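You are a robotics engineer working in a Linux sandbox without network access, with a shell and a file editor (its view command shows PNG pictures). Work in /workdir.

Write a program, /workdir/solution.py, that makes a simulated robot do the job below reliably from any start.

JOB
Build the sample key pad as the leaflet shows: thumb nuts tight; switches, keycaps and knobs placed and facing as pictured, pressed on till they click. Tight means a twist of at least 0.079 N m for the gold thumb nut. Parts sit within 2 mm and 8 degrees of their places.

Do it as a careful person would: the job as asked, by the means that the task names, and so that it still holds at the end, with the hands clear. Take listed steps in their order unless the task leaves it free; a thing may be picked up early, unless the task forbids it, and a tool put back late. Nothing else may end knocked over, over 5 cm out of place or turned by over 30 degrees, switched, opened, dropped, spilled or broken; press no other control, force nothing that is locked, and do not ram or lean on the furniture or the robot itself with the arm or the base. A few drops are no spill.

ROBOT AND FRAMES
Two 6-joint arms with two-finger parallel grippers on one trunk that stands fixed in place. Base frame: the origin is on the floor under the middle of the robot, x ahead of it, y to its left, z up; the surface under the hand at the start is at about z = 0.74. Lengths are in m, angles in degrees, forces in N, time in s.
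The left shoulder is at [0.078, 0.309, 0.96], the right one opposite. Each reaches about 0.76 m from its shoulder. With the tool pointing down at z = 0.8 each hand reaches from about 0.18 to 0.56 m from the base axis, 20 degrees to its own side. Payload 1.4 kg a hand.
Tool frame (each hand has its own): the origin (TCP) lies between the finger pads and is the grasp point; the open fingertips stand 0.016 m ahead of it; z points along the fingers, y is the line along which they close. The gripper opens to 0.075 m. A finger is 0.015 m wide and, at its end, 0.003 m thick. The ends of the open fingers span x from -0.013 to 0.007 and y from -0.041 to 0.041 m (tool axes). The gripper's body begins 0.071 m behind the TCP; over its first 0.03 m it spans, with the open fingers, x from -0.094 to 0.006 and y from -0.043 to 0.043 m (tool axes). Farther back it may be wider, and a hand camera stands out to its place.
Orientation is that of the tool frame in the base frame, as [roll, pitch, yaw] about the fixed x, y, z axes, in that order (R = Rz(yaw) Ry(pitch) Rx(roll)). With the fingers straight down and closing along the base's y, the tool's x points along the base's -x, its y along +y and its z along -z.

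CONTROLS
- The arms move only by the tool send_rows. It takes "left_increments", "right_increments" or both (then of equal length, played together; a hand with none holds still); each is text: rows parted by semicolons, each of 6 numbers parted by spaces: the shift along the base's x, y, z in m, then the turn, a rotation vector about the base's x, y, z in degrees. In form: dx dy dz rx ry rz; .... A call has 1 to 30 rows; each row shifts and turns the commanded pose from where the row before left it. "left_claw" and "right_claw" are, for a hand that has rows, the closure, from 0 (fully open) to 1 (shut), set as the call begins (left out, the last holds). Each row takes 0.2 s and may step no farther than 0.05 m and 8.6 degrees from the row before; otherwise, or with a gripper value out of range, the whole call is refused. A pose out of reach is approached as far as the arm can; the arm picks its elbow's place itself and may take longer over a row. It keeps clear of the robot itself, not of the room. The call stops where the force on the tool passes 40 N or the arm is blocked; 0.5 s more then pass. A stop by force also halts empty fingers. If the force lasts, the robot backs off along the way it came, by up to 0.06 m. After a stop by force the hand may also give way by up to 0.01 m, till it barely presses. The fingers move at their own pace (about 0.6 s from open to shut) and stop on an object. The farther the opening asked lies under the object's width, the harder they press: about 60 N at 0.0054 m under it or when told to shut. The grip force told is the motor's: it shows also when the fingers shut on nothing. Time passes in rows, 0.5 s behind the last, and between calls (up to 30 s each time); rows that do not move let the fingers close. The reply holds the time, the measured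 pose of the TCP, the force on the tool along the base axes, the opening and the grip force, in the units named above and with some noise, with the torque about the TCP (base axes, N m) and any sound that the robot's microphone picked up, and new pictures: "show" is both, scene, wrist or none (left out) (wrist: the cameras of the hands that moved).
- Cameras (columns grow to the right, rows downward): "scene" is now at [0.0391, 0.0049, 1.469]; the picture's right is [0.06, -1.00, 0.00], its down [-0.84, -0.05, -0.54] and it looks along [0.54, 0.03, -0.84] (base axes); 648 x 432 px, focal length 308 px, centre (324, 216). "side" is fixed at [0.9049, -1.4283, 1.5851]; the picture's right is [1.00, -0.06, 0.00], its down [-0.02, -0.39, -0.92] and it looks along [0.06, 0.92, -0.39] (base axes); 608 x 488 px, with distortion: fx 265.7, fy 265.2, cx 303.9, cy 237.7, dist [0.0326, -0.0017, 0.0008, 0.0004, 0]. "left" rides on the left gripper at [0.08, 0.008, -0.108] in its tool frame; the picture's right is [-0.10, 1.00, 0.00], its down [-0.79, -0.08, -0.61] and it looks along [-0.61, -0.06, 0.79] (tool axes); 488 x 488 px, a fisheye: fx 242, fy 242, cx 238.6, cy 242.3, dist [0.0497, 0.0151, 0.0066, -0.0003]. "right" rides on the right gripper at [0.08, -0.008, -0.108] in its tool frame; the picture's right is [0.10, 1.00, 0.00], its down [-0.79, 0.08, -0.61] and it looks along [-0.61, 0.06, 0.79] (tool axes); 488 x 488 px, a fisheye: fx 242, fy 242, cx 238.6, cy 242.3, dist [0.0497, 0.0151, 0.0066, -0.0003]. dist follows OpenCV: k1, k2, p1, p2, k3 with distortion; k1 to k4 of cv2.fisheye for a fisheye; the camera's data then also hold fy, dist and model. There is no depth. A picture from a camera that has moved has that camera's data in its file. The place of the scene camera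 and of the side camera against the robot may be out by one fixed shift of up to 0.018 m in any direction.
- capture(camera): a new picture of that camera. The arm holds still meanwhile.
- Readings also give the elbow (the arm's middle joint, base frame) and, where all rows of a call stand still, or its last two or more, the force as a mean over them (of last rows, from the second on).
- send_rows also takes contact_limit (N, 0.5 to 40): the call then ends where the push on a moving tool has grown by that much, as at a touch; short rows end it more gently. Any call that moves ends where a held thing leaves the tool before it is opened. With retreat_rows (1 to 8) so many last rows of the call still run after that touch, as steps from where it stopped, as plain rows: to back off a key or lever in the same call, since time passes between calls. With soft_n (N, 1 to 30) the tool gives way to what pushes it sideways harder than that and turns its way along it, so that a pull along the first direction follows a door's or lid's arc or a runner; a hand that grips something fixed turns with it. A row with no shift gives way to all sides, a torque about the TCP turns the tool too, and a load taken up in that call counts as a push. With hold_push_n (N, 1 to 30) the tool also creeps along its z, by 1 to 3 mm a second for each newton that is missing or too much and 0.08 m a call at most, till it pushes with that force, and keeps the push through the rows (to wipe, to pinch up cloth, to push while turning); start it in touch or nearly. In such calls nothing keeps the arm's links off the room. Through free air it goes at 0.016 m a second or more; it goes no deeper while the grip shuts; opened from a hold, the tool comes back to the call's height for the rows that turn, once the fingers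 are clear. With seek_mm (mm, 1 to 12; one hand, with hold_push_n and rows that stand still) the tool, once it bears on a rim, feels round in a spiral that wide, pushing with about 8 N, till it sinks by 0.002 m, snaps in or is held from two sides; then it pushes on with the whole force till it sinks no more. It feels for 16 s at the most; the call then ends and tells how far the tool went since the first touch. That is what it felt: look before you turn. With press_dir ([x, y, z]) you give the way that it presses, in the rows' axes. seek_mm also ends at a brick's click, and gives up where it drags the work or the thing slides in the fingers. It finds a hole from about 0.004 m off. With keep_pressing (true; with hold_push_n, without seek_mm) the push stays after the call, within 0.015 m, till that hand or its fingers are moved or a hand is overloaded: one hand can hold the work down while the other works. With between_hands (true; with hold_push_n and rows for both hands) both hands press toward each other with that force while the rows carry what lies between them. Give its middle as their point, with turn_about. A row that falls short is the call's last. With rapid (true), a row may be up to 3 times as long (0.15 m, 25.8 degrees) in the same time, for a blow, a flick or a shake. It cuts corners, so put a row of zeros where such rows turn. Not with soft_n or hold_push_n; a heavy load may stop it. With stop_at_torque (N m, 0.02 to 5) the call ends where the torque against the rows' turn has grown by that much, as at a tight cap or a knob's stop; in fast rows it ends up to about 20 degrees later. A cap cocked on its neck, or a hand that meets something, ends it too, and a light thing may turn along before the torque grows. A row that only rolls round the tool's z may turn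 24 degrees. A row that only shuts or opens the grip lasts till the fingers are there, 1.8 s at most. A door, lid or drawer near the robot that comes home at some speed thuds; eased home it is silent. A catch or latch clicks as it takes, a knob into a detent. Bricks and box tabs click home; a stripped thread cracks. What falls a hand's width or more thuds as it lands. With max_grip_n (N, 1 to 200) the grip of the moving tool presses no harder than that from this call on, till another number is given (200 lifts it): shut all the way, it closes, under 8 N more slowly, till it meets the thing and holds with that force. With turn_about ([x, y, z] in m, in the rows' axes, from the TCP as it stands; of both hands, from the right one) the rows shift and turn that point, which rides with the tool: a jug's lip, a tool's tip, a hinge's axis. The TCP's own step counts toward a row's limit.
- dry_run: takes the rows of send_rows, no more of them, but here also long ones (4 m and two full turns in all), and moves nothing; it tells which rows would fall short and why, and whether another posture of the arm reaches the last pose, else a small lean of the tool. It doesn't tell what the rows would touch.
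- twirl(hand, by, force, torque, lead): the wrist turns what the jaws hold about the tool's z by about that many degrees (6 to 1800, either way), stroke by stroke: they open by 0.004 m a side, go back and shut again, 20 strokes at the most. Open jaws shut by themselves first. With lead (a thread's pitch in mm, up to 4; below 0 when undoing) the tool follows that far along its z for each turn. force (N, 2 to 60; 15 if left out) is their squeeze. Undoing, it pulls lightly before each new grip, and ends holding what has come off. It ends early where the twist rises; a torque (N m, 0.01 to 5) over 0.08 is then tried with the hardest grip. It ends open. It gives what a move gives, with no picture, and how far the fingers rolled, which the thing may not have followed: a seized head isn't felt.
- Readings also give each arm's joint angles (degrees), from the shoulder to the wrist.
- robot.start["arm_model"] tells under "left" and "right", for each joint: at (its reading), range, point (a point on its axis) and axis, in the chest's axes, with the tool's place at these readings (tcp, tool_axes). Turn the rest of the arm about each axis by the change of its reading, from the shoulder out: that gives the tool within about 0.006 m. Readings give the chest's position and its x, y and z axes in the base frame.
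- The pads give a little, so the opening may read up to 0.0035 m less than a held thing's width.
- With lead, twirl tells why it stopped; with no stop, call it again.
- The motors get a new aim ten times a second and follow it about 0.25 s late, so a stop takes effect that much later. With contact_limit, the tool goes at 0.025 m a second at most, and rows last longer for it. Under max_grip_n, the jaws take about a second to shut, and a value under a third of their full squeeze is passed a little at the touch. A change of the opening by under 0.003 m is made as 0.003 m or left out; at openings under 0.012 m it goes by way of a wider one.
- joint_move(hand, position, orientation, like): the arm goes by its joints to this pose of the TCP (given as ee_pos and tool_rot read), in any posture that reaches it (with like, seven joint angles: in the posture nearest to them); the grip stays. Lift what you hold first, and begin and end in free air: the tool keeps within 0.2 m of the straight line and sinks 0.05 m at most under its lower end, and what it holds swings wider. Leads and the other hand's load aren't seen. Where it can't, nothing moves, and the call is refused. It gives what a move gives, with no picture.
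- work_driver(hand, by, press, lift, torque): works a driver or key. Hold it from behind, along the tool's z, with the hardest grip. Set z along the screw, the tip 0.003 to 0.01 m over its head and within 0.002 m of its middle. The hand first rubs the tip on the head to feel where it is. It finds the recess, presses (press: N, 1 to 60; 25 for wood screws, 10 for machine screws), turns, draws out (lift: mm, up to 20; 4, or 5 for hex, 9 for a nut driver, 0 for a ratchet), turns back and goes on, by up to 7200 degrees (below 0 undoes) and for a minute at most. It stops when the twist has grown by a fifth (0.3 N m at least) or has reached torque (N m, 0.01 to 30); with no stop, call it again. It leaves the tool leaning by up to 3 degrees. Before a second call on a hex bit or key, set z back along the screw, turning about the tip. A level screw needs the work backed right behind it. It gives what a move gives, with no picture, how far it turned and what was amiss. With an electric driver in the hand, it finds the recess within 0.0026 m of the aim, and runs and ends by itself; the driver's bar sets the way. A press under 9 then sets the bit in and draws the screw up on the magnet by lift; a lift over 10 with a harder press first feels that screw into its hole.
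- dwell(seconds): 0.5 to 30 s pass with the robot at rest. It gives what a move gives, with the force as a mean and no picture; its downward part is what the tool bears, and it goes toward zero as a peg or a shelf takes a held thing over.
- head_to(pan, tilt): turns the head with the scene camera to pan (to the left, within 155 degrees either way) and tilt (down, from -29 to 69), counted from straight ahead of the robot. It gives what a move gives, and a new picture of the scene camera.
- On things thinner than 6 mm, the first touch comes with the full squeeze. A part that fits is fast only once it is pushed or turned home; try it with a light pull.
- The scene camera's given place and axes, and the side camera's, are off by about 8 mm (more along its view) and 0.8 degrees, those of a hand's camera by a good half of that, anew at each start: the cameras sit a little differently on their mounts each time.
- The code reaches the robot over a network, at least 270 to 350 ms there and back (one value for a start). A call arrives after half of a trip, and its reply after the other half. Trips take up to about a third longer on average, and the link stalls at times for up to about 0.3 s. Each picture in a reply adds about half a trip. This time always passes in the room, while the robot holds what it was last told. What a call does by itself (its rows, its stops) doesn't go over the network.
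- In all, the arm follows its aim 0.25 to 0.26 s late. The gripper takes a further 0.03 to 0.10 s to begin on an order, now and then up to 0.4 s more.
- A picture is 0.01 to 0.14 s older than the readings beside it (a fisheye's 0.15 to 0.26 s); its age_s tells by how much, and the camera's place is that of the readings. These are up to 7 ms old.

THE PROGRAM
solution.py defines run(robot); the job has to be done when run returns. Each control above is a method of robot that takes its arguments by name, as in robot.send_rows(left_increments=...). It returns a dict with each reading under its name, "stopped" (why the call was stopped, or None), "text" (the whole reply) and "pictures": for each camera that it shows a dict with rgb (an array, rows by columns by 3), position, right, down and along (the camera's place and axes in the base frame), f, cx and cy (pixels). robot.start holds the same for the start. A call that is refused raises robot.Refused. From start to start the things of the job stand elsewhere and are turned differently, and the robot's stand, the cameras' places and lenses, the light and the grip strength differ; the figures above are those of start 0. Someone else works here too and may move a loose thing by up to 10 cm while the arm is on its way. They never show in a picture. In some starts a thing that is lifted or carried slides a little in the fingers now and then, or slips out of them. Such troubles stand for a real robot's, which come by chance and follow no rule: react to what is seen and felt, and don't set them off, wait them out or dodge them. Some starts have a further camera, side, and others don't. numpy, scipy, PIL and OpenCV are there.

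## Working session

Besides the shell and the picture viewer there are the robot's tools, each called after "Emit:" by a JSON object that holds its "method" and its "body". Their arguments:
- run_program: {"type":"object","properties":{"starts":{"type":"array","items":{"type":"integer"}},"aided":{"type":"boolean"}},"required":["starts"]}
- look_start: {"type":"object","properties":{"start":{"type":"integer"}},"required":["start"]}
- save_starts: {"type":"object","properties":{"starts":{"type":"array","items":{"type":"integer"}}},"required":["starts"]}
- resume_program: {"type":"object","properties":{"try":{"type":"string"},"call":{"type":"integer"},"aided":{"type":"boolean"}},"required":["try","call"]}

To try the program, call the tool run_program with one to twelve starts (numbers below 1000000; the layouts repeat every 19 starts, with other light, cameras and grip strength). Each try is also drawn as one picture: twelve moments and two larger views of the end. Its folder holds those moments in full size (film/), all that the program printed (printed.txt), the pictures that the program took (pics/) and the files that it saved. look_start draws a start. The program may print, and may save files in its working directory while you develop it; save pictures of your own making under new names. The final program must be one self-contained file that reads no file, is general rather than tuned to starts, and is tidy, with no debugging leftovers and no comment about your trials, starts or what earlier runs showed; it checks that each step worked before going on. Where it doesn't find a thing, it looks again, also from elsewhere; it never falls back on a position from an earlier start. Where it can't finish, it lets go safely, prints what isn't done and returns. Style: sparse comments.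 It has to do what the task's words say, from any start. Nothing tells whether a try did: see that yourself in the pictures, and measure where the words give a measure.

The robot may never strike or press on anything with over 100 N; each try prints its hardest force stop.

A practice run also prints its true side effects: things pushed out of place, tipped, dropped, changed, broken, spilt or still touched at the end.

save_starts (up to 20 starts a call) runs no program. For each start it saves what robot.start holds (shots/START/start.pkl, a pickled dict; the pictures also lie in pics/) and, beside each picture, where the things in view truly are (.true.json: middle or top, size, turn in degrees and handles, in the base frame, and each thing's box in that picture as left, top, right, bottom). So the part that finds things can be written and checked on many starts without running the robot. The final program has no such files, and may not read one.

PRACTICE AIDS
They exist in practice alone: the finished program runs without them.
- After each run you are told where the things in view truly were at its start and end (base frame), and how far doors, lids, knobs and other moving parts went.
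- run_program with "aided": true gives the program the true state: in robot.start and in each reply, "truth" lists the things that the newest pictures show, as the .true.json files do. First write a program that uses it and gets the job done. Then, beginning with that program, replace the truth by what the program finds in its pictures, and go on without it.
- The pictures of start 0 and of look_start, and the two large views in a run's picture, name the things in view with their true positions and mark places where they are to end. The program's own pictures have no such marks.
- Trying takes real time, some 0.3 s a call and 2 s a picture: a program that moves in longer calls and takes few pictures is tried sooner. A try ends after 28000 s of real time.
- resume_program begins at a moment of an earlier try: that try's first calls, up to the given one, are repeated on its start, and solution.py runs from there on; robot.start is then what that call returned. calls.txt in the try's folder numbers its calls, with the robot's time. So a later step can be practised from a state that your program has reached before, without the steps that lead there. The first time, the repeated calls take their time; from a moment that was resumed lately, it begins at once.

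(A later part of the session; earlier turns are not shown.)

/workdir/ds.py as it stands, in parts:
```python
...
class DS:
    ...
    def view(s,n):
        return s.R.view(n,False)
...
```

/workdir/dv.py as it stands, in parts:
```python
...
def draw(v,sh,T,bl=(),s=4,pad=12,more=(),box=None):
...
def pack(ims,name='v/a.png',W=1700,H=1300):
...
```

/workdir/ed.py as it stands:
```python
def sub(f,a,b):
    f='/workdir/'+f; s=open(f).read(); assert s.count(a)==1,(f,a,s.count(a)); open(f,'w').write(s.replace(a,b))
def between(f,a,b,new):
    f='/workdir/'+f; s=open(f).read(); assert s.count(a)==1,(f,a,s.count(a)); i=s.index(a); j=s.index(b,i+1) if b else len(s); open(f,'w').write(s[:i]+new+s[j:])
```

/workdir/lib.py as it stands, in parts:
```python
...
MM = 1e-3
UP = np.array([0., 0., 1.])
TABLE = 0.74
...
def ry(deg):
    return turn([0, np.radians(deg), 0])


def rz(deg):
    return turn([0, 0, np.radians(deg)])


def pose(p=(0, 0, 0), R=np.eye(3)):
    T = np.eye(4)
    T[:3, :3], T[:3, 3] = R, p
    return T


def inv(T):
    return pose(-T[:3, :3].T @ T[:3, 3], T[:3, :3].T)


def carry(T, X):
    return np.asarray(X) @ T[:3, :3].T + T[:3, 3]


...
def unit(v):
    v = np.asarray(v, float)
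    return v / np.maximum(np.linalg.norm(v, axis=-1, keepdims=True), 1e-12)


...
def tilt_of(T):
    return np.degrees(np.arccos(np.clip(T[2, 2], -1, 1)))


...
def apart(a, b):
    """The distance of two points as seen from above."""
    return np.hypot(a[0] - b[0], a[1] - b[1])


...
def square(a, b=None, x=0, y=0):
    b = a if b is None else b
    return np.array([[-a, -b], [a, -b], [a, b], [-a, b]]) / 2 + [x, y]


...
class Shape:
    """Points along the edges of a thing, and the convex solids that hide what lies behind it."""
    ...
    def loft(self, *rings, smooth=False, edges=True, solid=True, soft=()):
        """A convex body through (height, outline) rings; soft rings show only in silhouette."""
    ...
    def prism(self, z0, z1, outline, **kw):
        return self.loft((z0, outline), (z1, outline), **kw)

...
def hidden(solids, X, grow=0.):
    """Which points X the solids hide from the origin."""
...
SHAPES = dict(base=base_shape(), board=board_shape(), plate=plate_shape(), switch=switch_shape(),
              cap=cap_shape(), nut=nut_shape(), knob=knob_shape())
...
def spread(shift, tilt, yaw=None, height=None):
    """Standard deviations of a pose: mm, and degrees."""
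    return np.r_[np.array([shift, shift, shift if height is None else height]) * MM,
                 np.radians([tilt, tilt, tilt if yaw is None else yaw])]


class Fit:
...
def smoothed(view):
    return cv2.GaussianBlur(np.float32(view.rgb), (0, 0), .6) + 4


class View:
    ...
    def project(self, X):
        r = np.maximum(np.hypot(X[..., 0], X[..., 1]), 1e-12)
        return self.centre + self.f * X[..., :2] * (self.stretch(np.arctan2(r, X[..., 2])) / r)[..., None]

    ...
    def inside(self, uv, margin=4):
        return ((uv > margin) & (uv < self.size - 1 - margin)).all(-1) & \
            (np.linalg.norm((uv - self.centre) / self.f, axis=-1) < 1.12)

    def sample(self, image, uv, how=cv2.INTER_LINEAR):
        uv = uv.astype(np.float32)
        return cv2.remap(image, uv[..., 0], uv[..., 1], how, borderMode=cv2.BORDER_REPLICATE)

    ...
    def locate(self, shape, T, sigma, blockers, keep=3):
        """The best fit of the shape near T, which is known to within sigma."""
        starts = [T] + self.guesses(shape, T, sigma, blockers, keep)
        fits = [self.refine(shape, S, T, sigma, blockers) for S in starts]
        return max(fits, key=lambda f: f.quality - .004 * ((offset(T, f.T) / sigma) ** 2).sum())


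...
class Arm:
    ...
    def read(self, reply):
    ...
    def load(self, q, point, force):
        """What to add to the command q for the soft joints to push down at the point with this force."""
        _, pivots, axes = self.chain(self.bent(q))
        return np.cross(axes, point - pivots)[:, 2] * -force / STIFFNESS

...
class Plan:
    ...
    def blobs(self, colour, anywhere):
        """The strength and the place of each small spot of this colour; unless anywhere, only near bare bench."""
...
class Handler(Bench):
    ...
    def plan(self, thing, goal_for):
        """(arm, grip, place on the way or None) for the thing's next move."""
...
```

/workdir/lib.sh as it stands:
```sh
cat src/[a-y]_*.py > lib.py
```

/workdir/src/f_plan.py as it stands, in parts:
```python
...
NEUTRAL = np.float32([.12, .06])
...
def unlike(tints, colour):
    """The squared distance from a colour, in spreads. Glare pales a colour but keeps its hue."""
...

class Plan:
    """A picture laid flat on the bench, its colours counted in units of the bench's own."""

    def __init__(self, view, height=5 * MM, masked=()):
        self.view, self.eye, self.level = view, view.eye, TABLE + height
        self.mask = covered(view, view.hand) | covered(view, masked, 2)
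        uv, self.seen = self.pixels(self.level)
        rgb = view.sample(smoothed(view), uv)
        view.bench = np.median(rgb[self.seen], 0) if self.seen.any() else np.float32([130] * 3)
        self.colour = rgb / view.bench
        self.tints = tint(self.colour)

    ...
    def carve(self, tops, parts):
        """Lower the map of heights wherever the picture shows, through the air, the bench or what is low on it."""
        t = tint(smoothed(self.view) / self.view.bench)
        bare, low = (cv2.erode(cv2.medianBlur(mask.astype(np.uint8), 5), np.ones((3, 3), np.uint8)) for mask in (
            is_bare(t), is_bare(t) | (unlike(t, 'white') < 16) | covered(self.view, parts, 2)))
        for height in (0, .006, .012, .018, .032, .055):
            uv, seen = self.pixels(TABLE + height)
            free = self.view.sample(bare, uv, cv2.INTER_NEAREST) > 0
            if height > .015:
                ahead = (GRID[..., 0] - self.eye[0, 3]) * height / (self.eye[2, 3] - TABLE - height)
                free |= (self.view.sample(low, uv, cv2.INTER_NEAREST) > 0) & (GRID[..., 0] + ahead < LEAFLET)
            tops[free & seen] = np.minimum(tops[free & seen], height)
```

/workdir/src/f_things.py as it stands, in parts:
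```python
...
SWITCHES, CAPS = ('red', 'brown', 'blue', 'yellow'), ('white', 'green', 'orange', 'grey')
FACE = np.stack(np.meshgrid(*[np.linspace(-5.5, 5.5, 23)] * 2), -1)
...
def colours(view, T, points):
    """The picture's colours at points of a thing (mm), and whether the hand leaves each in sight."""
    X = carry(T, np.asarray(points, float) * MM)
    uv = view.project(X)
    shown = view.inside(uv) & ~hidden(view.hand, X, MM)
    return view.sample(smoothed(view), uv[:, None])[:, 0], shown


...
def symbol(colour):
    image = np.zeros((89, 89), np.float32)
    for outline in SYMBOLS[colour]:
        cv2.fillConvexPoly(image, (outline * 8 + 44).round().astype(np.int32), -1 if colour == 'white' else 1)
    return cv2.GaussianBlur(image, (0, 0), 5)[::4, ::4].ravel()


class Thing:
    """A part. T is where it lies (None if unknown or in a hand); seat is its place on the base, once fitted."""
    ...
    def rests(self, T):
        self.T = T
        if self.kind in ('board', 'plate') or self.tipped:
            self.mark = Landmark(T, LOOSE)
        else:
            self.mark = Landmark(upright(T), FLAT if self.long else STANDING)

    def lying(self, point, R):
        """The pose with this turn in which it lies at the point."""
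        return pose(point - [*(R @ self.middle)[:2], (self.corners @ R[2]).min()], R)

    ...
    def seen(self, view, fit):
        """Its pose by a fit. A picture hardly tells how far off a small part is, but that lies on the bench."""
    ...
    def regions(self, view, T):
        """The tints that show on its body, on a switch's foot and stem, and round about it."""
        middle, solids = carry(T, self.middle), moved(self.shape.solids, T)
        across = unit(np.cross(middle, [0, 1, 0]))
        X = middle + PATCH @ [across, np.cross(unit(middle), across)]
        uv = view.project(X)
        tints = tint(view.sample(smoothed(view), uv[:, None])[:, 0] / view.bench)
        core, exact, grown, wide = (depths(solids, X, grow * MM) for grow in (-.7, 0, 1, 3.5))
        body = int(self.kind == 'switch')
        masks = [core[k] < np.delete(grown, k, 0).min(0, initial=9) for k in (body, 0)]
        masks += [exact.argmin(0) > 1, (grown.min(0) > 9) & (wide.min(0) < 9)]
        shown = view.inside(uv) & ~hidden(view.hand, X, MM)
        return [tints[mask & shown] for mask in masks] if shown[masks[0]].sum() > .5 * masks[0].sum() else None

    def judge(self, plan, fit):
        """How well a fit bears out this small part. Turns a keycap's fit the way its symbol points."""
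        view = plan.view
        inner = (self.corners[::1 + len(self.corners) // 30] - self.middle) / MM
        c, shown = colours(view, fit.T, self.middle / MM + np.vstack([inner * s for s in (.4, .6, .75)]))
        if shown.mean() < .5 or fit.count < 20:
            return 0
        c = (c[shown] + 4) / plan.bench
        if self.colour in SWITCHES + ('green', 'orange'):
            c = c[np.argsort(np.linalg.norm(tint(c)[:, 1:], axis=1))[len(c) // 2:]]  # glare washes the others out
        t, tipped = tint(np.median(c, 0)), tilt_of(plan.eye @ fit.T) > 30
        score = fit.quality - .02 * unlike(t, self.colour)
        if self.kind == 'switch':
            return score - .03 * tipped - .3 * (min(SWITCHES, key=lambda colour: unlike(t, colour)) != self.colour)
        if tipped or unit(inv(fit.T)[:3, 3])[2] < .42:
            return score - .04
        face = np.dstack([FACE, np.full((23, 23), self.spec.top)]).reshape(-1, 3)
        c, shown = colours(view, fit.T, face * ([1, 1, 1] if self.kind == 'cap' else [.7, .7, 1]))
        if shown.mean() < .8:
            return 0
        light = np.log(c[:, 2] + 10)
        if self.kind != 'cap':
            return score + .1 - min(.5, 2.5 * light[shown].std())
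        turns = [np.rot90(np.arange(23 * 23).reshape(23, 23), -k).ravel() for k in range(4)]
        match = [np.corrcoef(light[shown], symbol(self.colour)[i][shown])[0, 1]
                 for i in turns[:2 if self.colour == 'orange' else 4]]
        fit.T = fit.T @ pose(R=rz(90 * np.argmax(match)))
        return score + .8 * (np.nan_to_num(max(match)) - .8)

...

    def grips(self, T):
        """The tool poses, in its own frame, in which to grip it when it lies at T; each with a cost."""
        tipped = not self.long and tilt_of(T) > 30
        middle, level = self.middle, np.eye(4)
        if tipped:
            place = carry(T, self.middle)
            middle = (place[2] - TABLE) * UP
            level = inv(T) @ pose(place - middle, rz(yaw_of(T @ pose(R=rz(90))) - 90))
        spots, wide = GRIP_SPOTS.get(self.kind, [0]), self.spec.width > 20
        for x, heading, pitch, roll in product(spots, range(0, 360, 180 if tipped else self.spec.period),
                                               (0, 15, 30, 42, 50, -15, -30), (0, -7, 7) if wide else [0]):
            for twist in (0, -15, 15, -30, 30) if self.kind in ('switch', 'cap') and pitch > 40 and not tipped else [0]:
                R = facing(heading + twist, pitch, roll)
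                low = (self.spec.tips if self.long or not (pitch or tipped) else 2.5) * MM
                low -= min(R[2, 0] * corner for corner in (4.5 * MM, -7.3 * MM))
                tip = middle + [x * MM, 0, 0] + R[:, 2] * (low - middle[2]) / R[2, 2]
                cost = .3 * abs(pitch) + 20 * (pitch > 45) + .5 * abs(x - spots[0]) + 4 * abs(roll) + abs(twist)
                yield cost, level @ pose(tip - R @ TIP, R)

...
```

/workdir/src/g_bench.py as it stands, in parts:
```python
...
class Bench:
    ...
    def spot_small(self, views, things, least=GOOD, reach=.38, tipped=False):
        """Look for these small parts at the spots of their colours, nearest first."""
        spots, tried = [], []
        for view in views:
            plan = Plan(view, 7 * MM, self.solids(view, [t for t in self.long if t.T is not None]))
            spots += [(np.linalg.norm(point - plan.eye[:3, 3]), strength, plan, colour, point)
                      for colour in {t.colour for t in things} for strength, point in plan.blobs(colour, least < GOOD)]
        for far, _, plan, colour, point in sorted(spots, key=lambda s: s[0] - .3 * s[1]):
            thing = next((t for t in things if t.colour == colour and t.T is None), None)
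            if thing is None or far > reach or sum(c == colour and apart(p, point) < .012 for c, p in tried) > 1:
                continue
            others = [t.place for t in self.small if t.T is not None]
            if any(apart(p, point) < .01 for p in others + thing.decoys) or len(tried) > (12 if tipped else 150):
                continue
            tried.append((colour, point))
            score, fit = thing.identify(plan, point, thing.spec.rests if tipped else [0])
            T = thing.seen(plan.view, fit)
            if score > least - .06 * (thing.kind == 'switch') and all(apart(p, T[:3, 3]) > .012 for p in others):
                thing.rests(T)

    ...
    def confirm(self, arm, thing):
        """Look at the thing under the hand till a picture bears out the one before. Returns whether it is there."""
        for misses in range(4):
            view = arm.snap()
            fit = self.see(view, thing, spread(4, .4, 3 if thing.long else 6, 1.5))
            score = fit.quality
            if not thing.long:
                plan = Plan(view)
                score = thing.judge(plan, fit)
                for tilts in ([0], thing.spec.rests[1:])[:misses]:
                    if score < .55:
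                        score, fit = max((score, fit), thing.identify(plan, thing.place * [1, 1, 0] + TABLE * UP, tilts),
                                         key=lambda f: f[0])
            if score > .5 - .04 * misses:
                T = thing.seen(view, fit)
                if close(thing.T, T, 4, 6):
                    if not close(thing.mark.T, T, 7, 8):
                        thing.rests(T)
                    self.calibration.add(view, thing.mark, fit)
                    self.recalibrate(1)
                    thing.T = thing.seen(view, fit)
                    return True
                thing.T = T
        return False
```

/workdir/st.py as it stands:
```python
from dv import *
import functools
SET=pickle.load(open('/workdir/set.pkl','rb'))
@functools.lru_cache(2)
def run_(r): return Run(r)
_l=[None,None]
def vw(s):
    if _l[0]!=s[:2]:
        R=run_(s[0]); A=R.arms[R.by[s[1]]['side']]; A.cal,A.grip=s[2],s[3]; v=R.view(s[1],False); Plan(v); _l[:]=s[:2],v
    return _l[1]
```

```bash
cd /workdir; cat > e.py <<'EOF'
from ed import *
between('src/f_things.py','    def judge(','    def grips(','''    def judge(self, view, fit):
        """How well a fit bears out this small part. Turns a keycap's fit the way its symbol points."""
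        regions = self.regions(view, fit.T)
        if regions is None or fit.count < 20:
            return 0
        body, foot, stem, around = regions
        wrong = (unlike(body, self.colour) > 10).sum() + 2 * (foot[:, 0] > -.6).sum()
        score = fit.quality + .05 - .5 * wrong / len(body) - .5 * (unlike(around, self.colour) < 9).sum() / (len(around) + 1)
        tipped = tilt_of(view.eye @ fit.T) > 30
        if self.kind == 'switch':
            paler = np.hypot(*(stem[:, 1:] - NEUTRAL).T) < .75 * np.median(np.hypot(*(body[:, 1:] - NEUTRAL).T))
            return score - .05 * tipped + .2 * (paler.sum() + 2) / (len(stem) + 4) - .1
        if tipped or unit(inv(fit.T)[:3, 3])[2] < .42:
            return score - .06
        face = np.dstack([FACE, np.full((23, 23), self.spec.top)]).reshape(-1, 3)
        c, shown = colours(view, fit.T, face * ([1, 1, 1] if self.kind == 'cap' else [.7, .7, 1]))
        if shown.mean() < .8:
            return 0
        light = np.log(c[:, 2] + 6)
        if self.kind != 'cap':
            return score + .1 - min(.5, 2.5 * light[shown].std())
        turns = [np.rot90(np.arange(23 * 23).reshape(23, 23), -k).ravel() for k in range(4)]
        match = [np.corrcoef(light[shown], symbol(self.colour)[i][shown])[0, 1]
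                 for i in turns[:2 if self.colour == 'orange' else 4]]
        fit.T = fit.T @ pose(R=rz(90 * np.argmax(match)))
        return score + .8 * (np.nan_to_num(max(match)) - .8)

    def identify(self, view, point, tilts):
        """The score and the fit of this small part near the point, however it is turned."""
        fits, eye = [], inv(view.eye)
        for tilt in tilts:
            sigma = spread(3, 7) if tilt else spread(3, .3, 8, 1.5)
            for yaw in range(0, 360, 20) if tilt % 180 else range(0, self.spec.period, 23):
                T = eye @ self.lying(point, rz(yaw) @ ry(tilt))
                fit = view.locate(self.shape, T, sigma, view.hand, 1 if tilt else 2)
                fits.append((self.judge(view, fit), fit))
        return max(fits, key=lambda f: f[0])

''')
sub('src/g_bench.py',"spots += [(np.linalg.norm(point - plan.eye[:3, 3]), strength, plan, colour, point)","spots += [(np.linalg.norm(point - plan.eye[:3, 3]), strength, view, colour, point)")
sub('src/g_bench.py',"for far, _, plan, colour, point in sorted","for far, _, view, colour, point in sorted")
sub('src/g_bench.py',"thing.identify(plan, point,","thing.identify(view, point,")
sub('src/g_bench.py',"T = thing.seen(plan.view, fit)","T = thing.seen(view, fit)")
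sub('src/g_bench.py',"least - .06 * (thing.kind == 'switch') and","least and")
sub('src/g_bench.py',"""                plan = Plan(view)
                score = thing.judge(plan, fit)""","""                score = thing.judge(view, fit)""")
sub('src/g_bench.py',"thing.identify(plan, thing.place","thing.identify(view, thing.place")
# bench colour on demand
sub('src/f_plan.py',"""        rgb = view.sample(smoothed(view), uv)
        view.bench = np.median(rgb[self.seen], 0) if self.seen.any() else np.float32([130] * 3)
        self.colour = rgb / view.bench
""","""        rgb = view.sample(smoothed(view), uv)
        self.bench = np.median(rgb[self.seen], 0) if self.seen.any() else np.float32([130] * 3)
        self.colour = rgb / self.bench
""")
sub('src/f_plan.py',"smoothed(self.view) / self.view.bench","smoothed(self.view) / self.bench")
sub('src/f_plan.py',"class Plan:",'''@lru_cache(4)
def bench_colour(view):
    return Plan(view).bench


class Plan:''')
s=open('src/f_plan.py').read(); i=s.index('@lru_cache(4)'); j=s.index('class Plan:'); blk=s[i:j]; open('src/f_plan.py','w').write(s[:i]+s[j:].rstrip('\n')+'\n\n\n'+blk.rstrip('\n')+'\n')
sub('src/f_things.py',"/ view.bench)","/ bench_colour(view))")
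sub('st.py',"Plan(v); ","")
EOF
python3 e.py; sh lib.sh; cat > an9.py <<'EOF'
from st import *
import collections,sys,time
F=collections.defaultdict(list); t0=time.time()
rng=np.random.default_rng(0)
for k,s in enumerate(SET):
    v=vw(s); th=Thing(s[5],s[4]); f=Fit(s[6],quality=s[7],count=s[8]); sc=th.judge(v,f)
    if sc==0: continue
    P=carry(v.eye@s[6],th.middle)*[1,1,0]+TABLE*UP
    tip=np.nan
    if s[5]=='switch' and (k%8==0 or k>860) or k%25==0: tip=th.identify(v,P,th.spec.rests[1:])[0]
    oth=np.nan
    if k%3==0:
        o=[Thing(kd,c) for kd,c in [('switch',c) for c in SWITCHES]+[('cap',c) for c in CAPS]+[('nut','gold'),('knob','silver')] if c!=s[4]]
        body=th.regions(v,s[6])[0]; o=[t for t in o if (unlike(body,t.colour)<10).mean()>.2]
        if o: oth=max(t.identify(v,P,[0])[0] for t in o)
    F[s[4]].append((sc,tip,sc-tip,oth,sc-oth,k))
import warnings; warnings.simplefilter('ignore')
for c,f in F.items():
    f=np.array(f); print(c,len(f),'own',np.percentile(f[:,0],[0,2,10,50]),'tip max %.2f margin min %.2f'%(np.nanmax(f[:,1]),np.nanmin(f[:,2])),'other max %.2f margin min %.2f'%(np.nanmax(f[:,3]),np.nanmin(f[:,4])), 'worst',f[np.argsort(f[:,0])[:3],5])
print(time.time()-t0); pickle.dump(dict(F),open('/tmp/F.pkl','wb'))
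EOF
python3 an9.py
```

```text
gold 165 own [-0.34 -0.29 -0.13  0.14] tip max 0.53 margin min -0.23 other max 0.40 margin min -0.55 worst [390. 150. 525.]
silver 136 own [-0.52 -0.48 -0.41 -0.25] tip max -0.18 margin min -0.01 other max -0.87 margin min 0.55 worst [551. 755. 648.]
blue 69 own [0.57 0.63 0.72 0.81] tip max 0.82 margin min -0.11 other max nan margin min nan worst [917. 918. 296.]
grey 83 own [-0.37 -0.31 -0.21  0.12] tip max 0.11 margin min 0.12 other max -0.46 margin min 0.73 worst [412. 397. 146.]
brown 89 own [0.4  0.57 0.69 0.78] tip max 0.68 margin min 0.02 other max 0.50 margin min 0.36 worst [874. 411. 494.]
orange 78 own [-0.04  0.07  0.2   0.36] tip max 0.29 margin min 0.10 other max 0.33 margin min -0.06 worst [ 80. 647.  11.]
white 68 own [-1.51 -0.4  -0.29 -0.15] tip max -0.36 margin min 0.19 other max -0.73 margin min 0.65 worst [635.  16. 127.]
green 80 own [-0.67 -0.25 -0.06  0.28] tip max 0.32 margin min 0.08 other max nan margin min nan worst [470. 371. 451.]
red 97 own [0.58 0.61 0.66 0.78] tip max 0.78 margin min -0.07 other max 0.49 margin min 0.32 worst [864. 866. 868.]
yellow 73 own [0.56 0.62 0.75 0.82] tip max 0.77 margin min 0.05 other max -0.57 margin min 1.40 worst [921. 877. 919.]
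145.72893357276917
```

```bash
cd /workdir; python3 - <<'EOF'
from ed import *
sub('src/f_things.py',"""wrong = (unlike(body, self.colour) > 10).sum() + 2 * (foot[:, 0] > -.6).sum()""","""wrong = (unlike(body, self.colour) > 10).sum() + 2 * (foot[:, 0] > -.6).sum() * (self.kind == 'switch')""")
EOF
sh lib.sh; cat > an10.py <<'EOF'
from st import *
F=pickle.load(open('/tmp/F.pkl','rb'))
ims=[]
for c in SWITCHES:
    f=np.array(F[c]); f=f[~np.isnan(f[:,2])]
    for row in f[np.argsort(f[:,2])[:3]]:
        s=SET[int(row[5])]; v=vw(s); th=Thing(s[5],s[4]); P=carry(v.eye@s[6],th.middle)*[1,1,0]+TABLE*UP
        sc,fit=th.identify(v,P,th.spec.rests[1:]); uv=v.project(carry(s[6],th.middle)); box=np.r_[uv-28,uv+28]
        r=th.regions(v,fit.T); r0=th.regions(v,s[6])
        print(c,int(row[5]),'up %.2f q %.2f tip %.2f q %.2f tilt %d'%(row[0],s[7],sc,fit.quality,tilt_of(v.eye@fit.T)),[len(x) for x in r],[len(x) for x in r0], 'foot L',np.median(r[1][:,0]) if len(r[1]) else None)
        ims+= [draw(v,th.shape,s[6],s=4,box=box),draw(v,th.shape,fit.T,s=4,box=box)]
pack(ims,W=1350)
EOF
python3 an10.py
```

```text
red 320 up 0.70 q 0.62 tip 0.77 q 0.71 tilt 57 [56, 52, 9, 189] [116, 0, 15, 202] foot L -1.6001546
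red 752 up 0.79 q 0.70 tip 0.78 q 0.72 tilt 54 [46, 57, 8, 186] [115, 0, 19, 209] foot L -1.4857107
red 552 up 0.73 q 0.63 tip 0.70 q 0.71 tilt 53 [50, 64, 5, 191] [114, 3, 15, 214] foot L -1.3669748
brown 874 up 0.40 q 0.49 tip 0.37 q 0.49 tilt 159 [36, 98, 0, 213] [125, 0, 14, 195] foot L -1.5721128
brown 640 up 0.74 q 0.64 tip 0.62 q 0.61 tilt 97 [46, 78, 2, 204] [128, 0, 14, 181] foot L -0.78365946
brown 288 up 0.82 q 0.73 tip 0.68 q 0.65 tilt 62 [57, 48, 8, 184] [122, 0, 16, 211] foot L -1.3532801
blue 296 up 0.65 q 0.57 tip 0.76 q 0.74 tilt 58 [56, 44, 9, 182] [121, 0, 14, 199] foot L -1.0848057
blue 424 up 0.80 q 0.71 tip 0.82 q 0.78 tilt 57 [54, 53, 8, 188] [121, 0, 16, 208] foot L -1.2686682
blue 280 up 0.82 q 0.72 tip 0.75 q 0.78 tilt 64 [56, 25, 13, 172] [133, 0, 16, 201] foot L -0.9921063
yellow 312 up 0.81 q 0.72 tip 0.77 q 0.75 tilt 61 [58, 46, 8, 185] [126, 0, 15, 195] foot L -0.7758962
yellow 48 up 0.85 q 0.77 tip 0.67 q 0.76 tilt 57 [55, 52, 9, 187] [123, 0, 15, 207] foot L -0.67847884
yellow 600 up 0.90 q 0.77 tip 0.65 q 0.74 tilt 65 [57, 38, 10, 186] [126, 0, 16, 204] foot L -0.7265572
```

View /workdir/v/a.png

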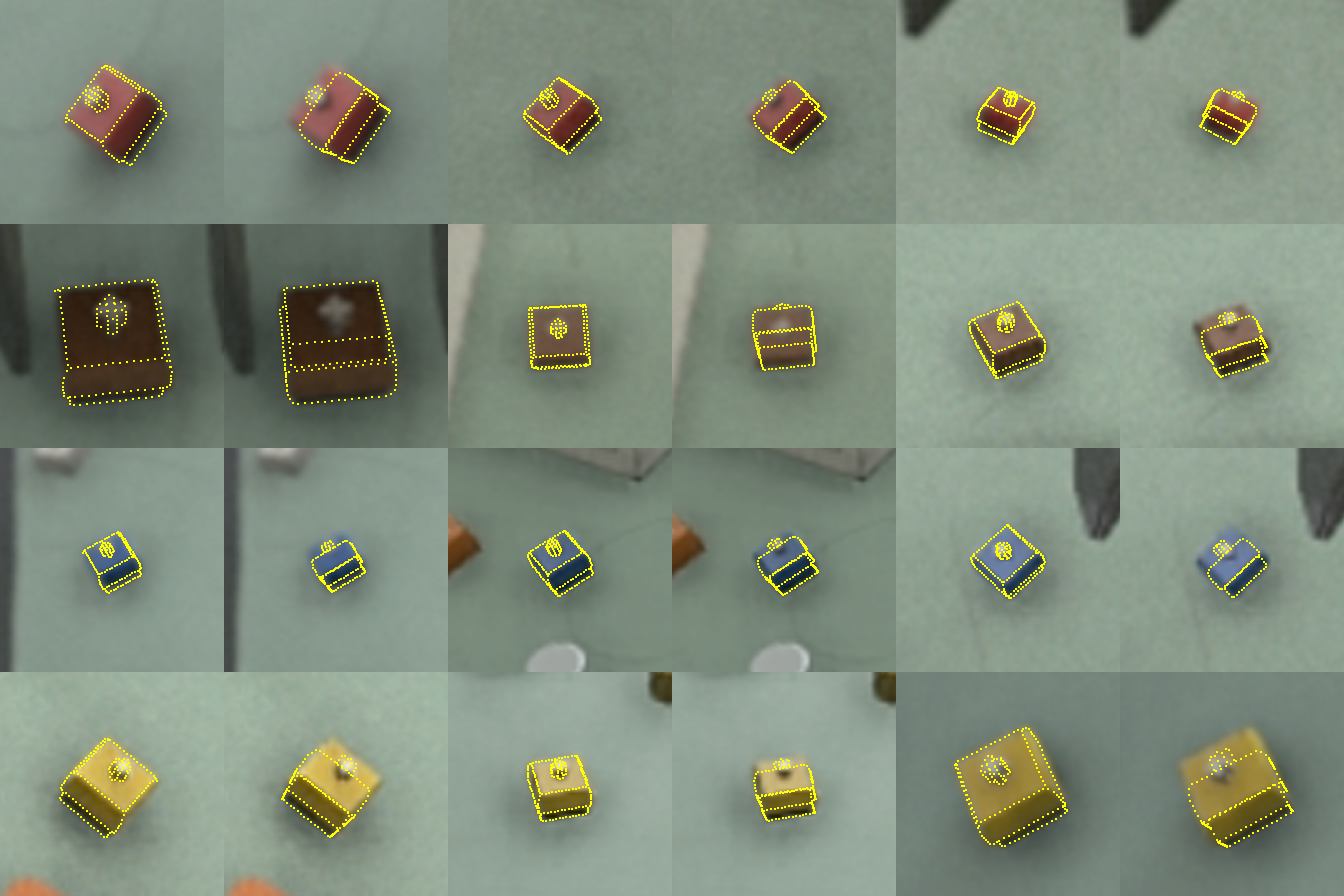

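```bash
cd /workdir; python3 - <<'EOF'
from ed import *
between('src/f_things.py',"        wrong = (unlike(body","        face = np.dstack",'''        score = fit.quality + .05 - .5 * (unlike(body, self.colour) > 10).mean() - \\
            .5 * (unlike(around, self.colour) < 9).sum() / (len(around) + 1)
        tilt = tilt_of(view.eye @ fit.T)
        score -= .04 * (tilt > 30) + .01 * max(0, min(abs(tilt - rest) for rest in self.spec.rests) - 8)
        if self.kind == 'switch':
            not_black = (foot[:, 0] > -.6) | (unlike(foot, self.colour) < 10)
            pale = np.hypot(*(stem[:, 1:] - NEUTRAL).T) < .75 * np.median(np.hypot(*(body[:, 1:] - NEUTRAL).T))
            return score - .4 * not_black.sum() / (len(foot) + 20) + .2 * (pale.sum() + 2) / (len(stem) + 4) - .1
        if tilt > 30 or unit(inv(fit.T)[:3, 3])[2] < .42:
            return score - .04
''')
EOF
sh lib.sh; python3 an9.py; cat > an11.py <<'EOF'
from ds import *
ims=[]
for k in (8,15):
    D=DS(k)
    for name,kd,T,tilt in D.parts:
        if tilt<3: continue
        th=Thing(kd,name); print(k,name,kd,tilt)
        for n in D.ns:
            v=D.view(n); X=carry(inv(v.eye)@T,th.middle)
            if np.linalg.norm(X)>.36 or not v.inside(v.project(X),15) or hidden(v.hand,X[None],6*MM)[0] or np.linalg.norm(X)>2.2*(v.eye[2,3]-TABLE): continue
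            b=[p for s,p in Plan(v,.007).blobs(name,False) if apart(p,T[:3,3])<.025]
            P=b[0] if b else T[:3,3]
            su,fu=th.identify(v,P,[0]); st,ft=th.identify(v,P,th.spec.rests[1:]); W=v.eye@ft.T
            print('  ',n,'d %.2f blob %d up %.2f tip %.2f q %.2f tilt %d dir %d'%(np.linalg.norm(X),len(b),su,st,ft.quality,tilt_of(W),np.degrees(np.arctan2(W[1,2],W[0,2]))))
            uv=v.project(carry(ft.T,th.middle)); box=np.r_[uv-24,uv+24]
            ims+=[draw(v,th.shape,ft.T,s=4,box=box)]
pack(ims,W=1350)
EOF
python3 an11.py
```

```text
gold 165 own [0.53 0.59 0.66 0.77] tip max 0.85 margin min -0.17 other max 0.37 margin min 0.36 worst [443. 278. 407.]
silver 136 own [0.48 0.52 0.56 0.7 ] tip max 0.64 margin min 0.01 other max 0.07 margin min 0.50 worst [551. 755. 648.]
blue 69 own [0.57 0.63 0.71 0.81] tip max 0.51 margin min 0.16 other max nan margin min nan worst [917. 918. 296.]
grey 83 own [0.46 0.55 0.59 0.83] tip max 0.52 margin min 0.21 other max 0.16 margin min 0.67 worst [358. 113. 106.]
brown 89 own [0.4  0.57 0.69 0.78] tip max 0.43 margin min 0.10 other max 0.50 margin min 0.36 worst [874. 411. 494.]
orange 78 own [0.6  0.72 0.78 0.91] tip max 0.71 margin min 0.15 other max 0.31 margin min 0.48 worst [ 11. 647. 660.]
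white 68 own [-0.51  0.55  0.67  0.83] tip max 0.61 margin min 0.22 other max 0.27 margin min 0.65 worst [635. 101. 127.]
green 80 own [0.33 0.62 0.79 0.96] tip max 0.89 margin min 0.10 other max nan margin min nan worst [470. 926. 925.]
red 97 own [0.58 0.61 0.66 0.78] tip max 0.48 margin min 0.24 other max 0.49 margin min 0.32 worst [864. 866. 868.]
yellow 73 own [0.56 0.62 0.75 0.82] tip max 0.48 margin min 0.27 other max -0.04 margin min 0.77 worst [921. 877. 919.]
165.26900029182434
8 yellow switch 145
   9 d 0.32 blob 0 up 0.11 tip 0.71 q 0.74 tilt 155 dir 165
   11 d 0.28 blob 1 up 0.28 tip 0.55 q 0.71 tilt 141 dir 166
   13 d 0.33 blob 1 up 0.40 tip 0.80 q 0.76 tilt 142 dir 175
   36 d 0.28 blob 0 up -0.08 tip 0.37 q 0.45 tilt 83 dir -176
   38 d 0.25 blob 1 up 0.00 tip 0.61 q 0.59 tilt 96 dir -179
   40 d 0.28 blob 1 up 0.29 tip 0.75 q 0.74 tilt 143 dir -169
   52 d 0.19 blob 0 up -0.14 tip 0.50 q 0.53 tilt 135 dir 171
   54 d 0.20 blob 1 up 0.23 tip 0.60 q 0.58 tilt 134 dir -178
   56 d 0.18 blob 1 up 0.17 tip 0.44 q 0.51 tilt 139 dir -169
   61 d 0.24 blob 1 up 0.21 tip 0.65 q 0.64 tilt 144 dir 174
15 blue switch 75
   19 d 0.30 blob 1 up -0.01 tip 0.74 q 0.74 tilt 78 dir -21
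   25 d 0.30 blob 1 up 0.06 tip 0.79 q 0.77 tilt 79 dir -20
   30 d 0.35 blob 1 up 0.14 tip 0.76 q 0.75 tilt 77 dir -18
   32 d 0.33 blob 1 up 0.18 tip 0.76 q 0.76 tilt 76 dir -19
   34 d 0.24 blob 1 up 0.12 tip 0.78 q 0.71 tilt 76 dir -19
   36 d 0.26 blob 1 up 0.19 tip 0.75 q 0.75 tilt 83 dir -19
   38 d 0.29 blob 1 up 0.09 tip 0.73 q 0.69 tilt 79 dir -20
   42 d 0.27 blob 1 up 0.03 tip 0.83 q 0.80 tilt 79 dir -20
   54 d 0.19 blob 1 up -0.04 tip 0.78 q 0.70 tilt 77 dir -18
   58 d 0.19 blob 1 up -0.00 tip 0.77 q 0.71 tilt 76 dir -20
   60 d 0.16 blob 1 up 0.06 tip 0.82 q 0.73 tilt 77 dir -19
   62 d 0.21 blob 1 up 0.00 tip 0.77 q 0.74 tilt 80 dir -20
```

View /workdir/v/a.png

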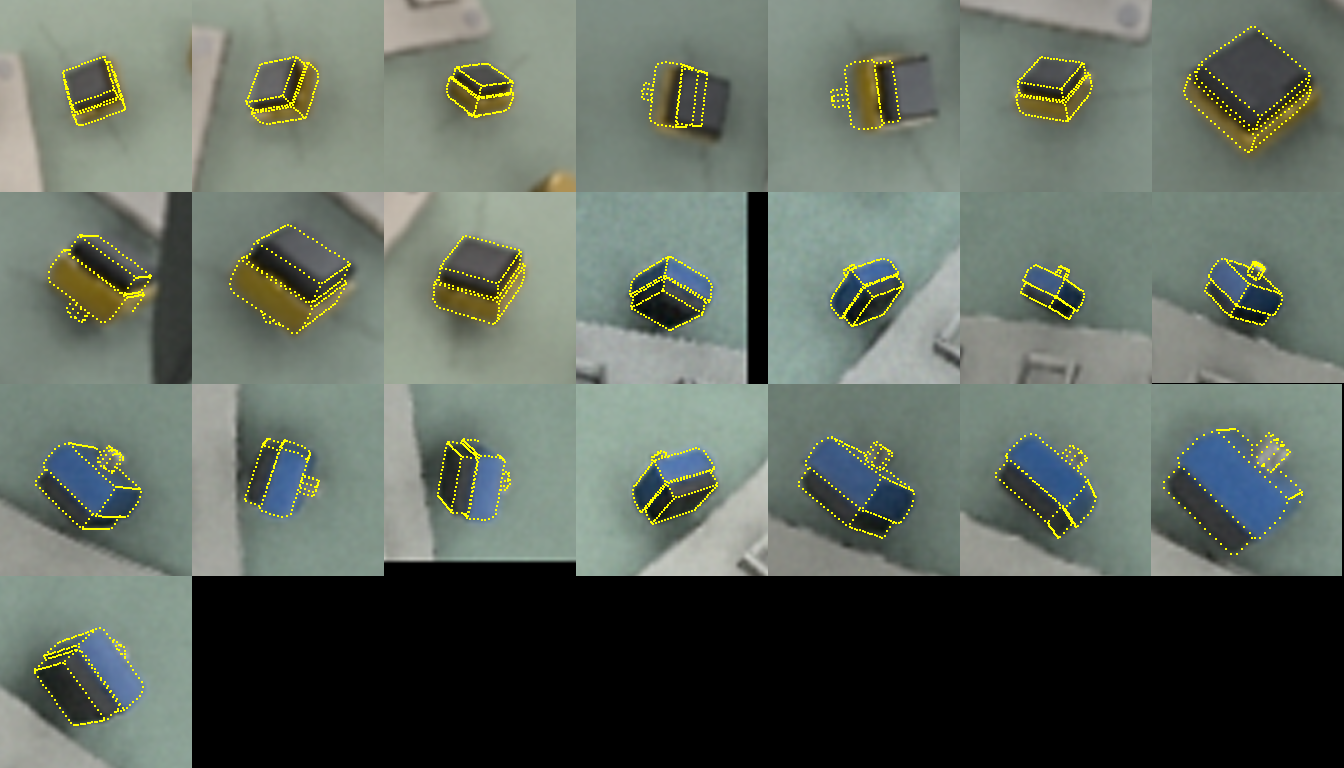

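```bash
cd /workdir; cat > an12.py <<'EOF'
from st import *
S=[s for s in SET if s[5]=='switch' and np.linalg.norm(s[6][:3,3])<.2]
print(len(S))
def mk(w,h0,h1,wt,ht,foot=13.7,st=14.7,soft=(1,)):
    s = Shape(1).prism(0, h0, square(foot))
    if h1: s.loft((h0, square(w)), (h1, square(w)), (ht, square(wt)), soft=soft)
    else: s.loft((h0, square(w)), (ht, square(wt)))
    return s.prism(ht, st, square(4, 1.3)).prism(ht, st, square(1.3, 4))
C={'now':mk(15.4,4,8.7,13.6,10.8),'box':mk(15.4,4,0,15.4,10.8),'box10':mk(15.4,4,0,15.4,10),'box15':mk(15,4,0,15,10.5),'tap14.6':mk(15.5,4,0,14.6,10.8),'tap14':mk(15.6,4,0,14,10.8),'tap13.4':mk(15.6,4,0,13.4,11),'t2':mk(15.6,4,6,13.6,11)}
Q={k:[] for k in C}
for s in S:
    v=vw(s)
    for k,sh in C.items():
        f=v.locate(sh,s[6],spread(2,.5,3,.7),v.hand,2); Q[k].append((f.quality,f.quality*f.count))
for k,q in Q.items(): print(k,np.percentile(np.array(q)[:,0],[5,25,50,75]),np.mean(q,0))
ims=[]
S.sort(key=lambda s:np.linalg.norm(s[6][:3,3]))
for s in S[:40:4]+S[40:80:5]:
    v=vw(s); uv=v.project(carry(s[6],[0,0,.007])); r=3.6/np.linalg.norm(s[6][:3,3]); box=np.r_[uv-r,uv+r]
    ims.append(draw(v,SHAPES['nut'],pose([0,0,-9]),s=260/2/r,box=box))
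pack(ims,W=1600)
EOF
python3 an12.py
```

```text
110
now [0.49 0.57 0.66 0.73] [  0.65 114.98]
box [0.43 0.48 0.53 0.59] [ 0.54 83.57]
box10 [0.47 0.52 0.55 0.59] [ 0.56 87.3 ]
box15 [0.46 0.52 0.56 0.62] [ 0.57 87.49]
tap14.6 [0.49 0.57 0.61 0.67] [ 0.61 96.33]
tap14 [0.52 0.58 0.63 0.7 ] [  0.63 103.72]
tap13.4 [0.46 0.53 0.59 0.66] [ 0.59 97.72]
t2 [0.49 0.57 0.63 0.7 ] [  0.63 111.83]
```

View /workdir/v/a.png

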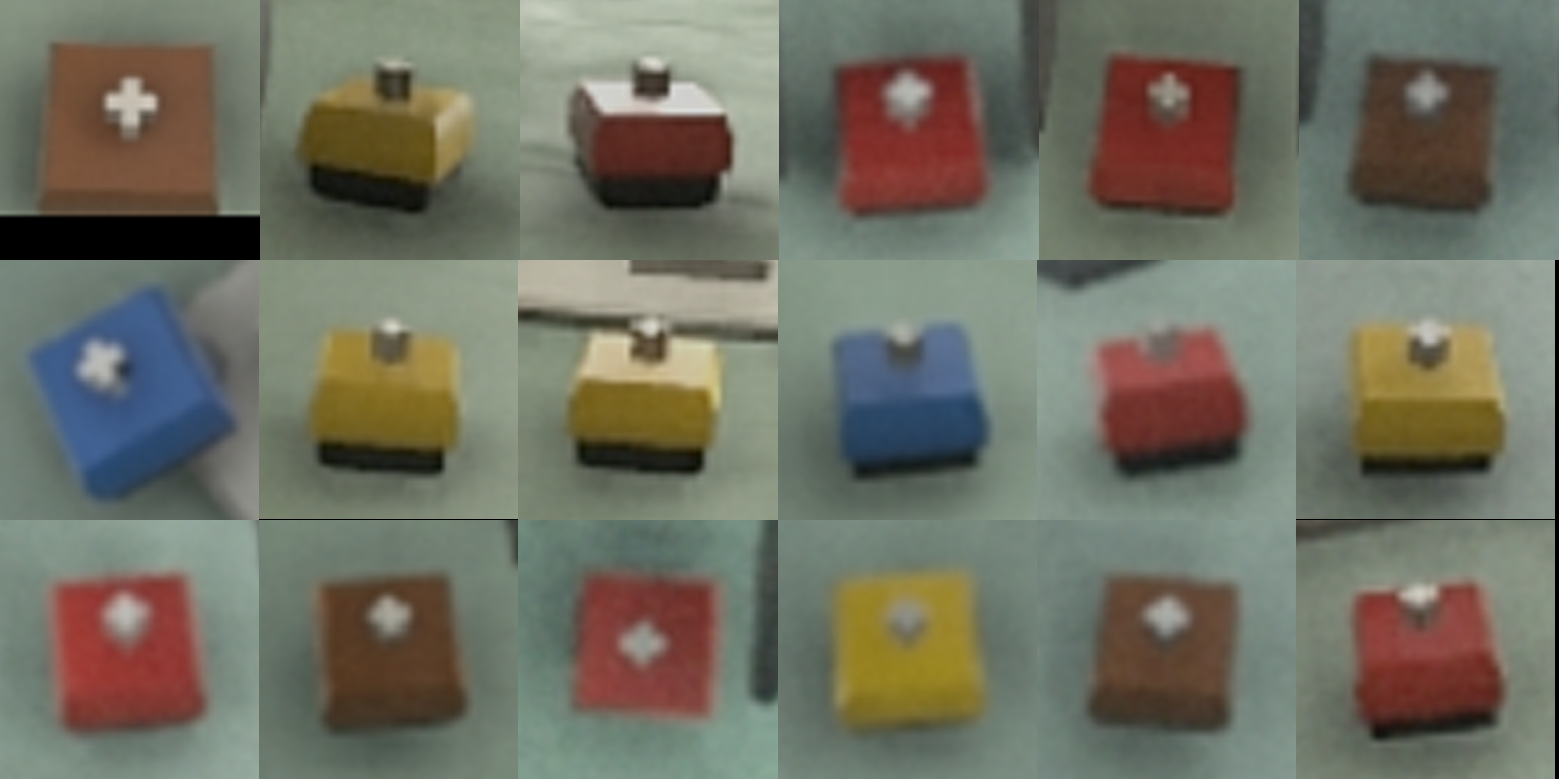

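```bash
cd /workdir; python3 sm.py 039 0 | grep -v "no dev"; python3 pk.py 039_start41 0 900 | cut -c1-110 | head -150
```

```text
start 41 (L3) 1660s no final grips 22 | 2p 2p 3p/-1.4,-2.2(16) 9p/-1.3,-1.4(21) 2p/18N 24p/29N 7p/18N 9p/24N 2p/18N 4p/24N 2p/24N 2p/24N 4p/18N
start 47 (L9) 613s BAD 10 [('switch plate', array([-340.,  227.,    3.]), 1.0, 0), ('gold thumb nut', array([-103.,  106.,   -8.]), 95.0, 0), ('plain silver knob', array([-157.,   87.,   -7.]), 242.0, 0), ('gold thumb n grips 8 | 19p
start 48 (L10) 3382s BAD 10 [('plain silver knob', array([127., -73.,  -7.]), -10.0, 0), ('plain silver knob', array([-100., -145.,   -7.]), -12.0, 0), ('orange pause keycap', array([-215.,  -92.,  -10.]), -154.0, 0), ('g grips 24 | 1p 12p 5p/1.4,1.9(14) 7p/-1.6,-1.5(17) 112p/10N 37p/29N 17p/18N 23p/18N 4p/10N 4p
start 49 (L11) 1857s BAD 10 [('plain silver knob', array([ -33., -173.,   -7.]), -103.0, 0), ('plain silver knob', array([-213.,    8.,   -7.]), -3.0, 0), ('white back keycap', array([-207., -196.,  -10.]), 62.0, 0), ('gr grips 9 | 13p 1p 4p/-1.7,-1.8(19) 3p/-1.4,-1.7(21)Traceback (most recent call last):
  File "/workdir/pk.py", line 13, in <module>
    B=[t for t in tr if t['name']=='key pad base']; P=[t for t in tr if key in t['name']]
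                                                                        ^^^
NameError: name 'key' is not defined
```

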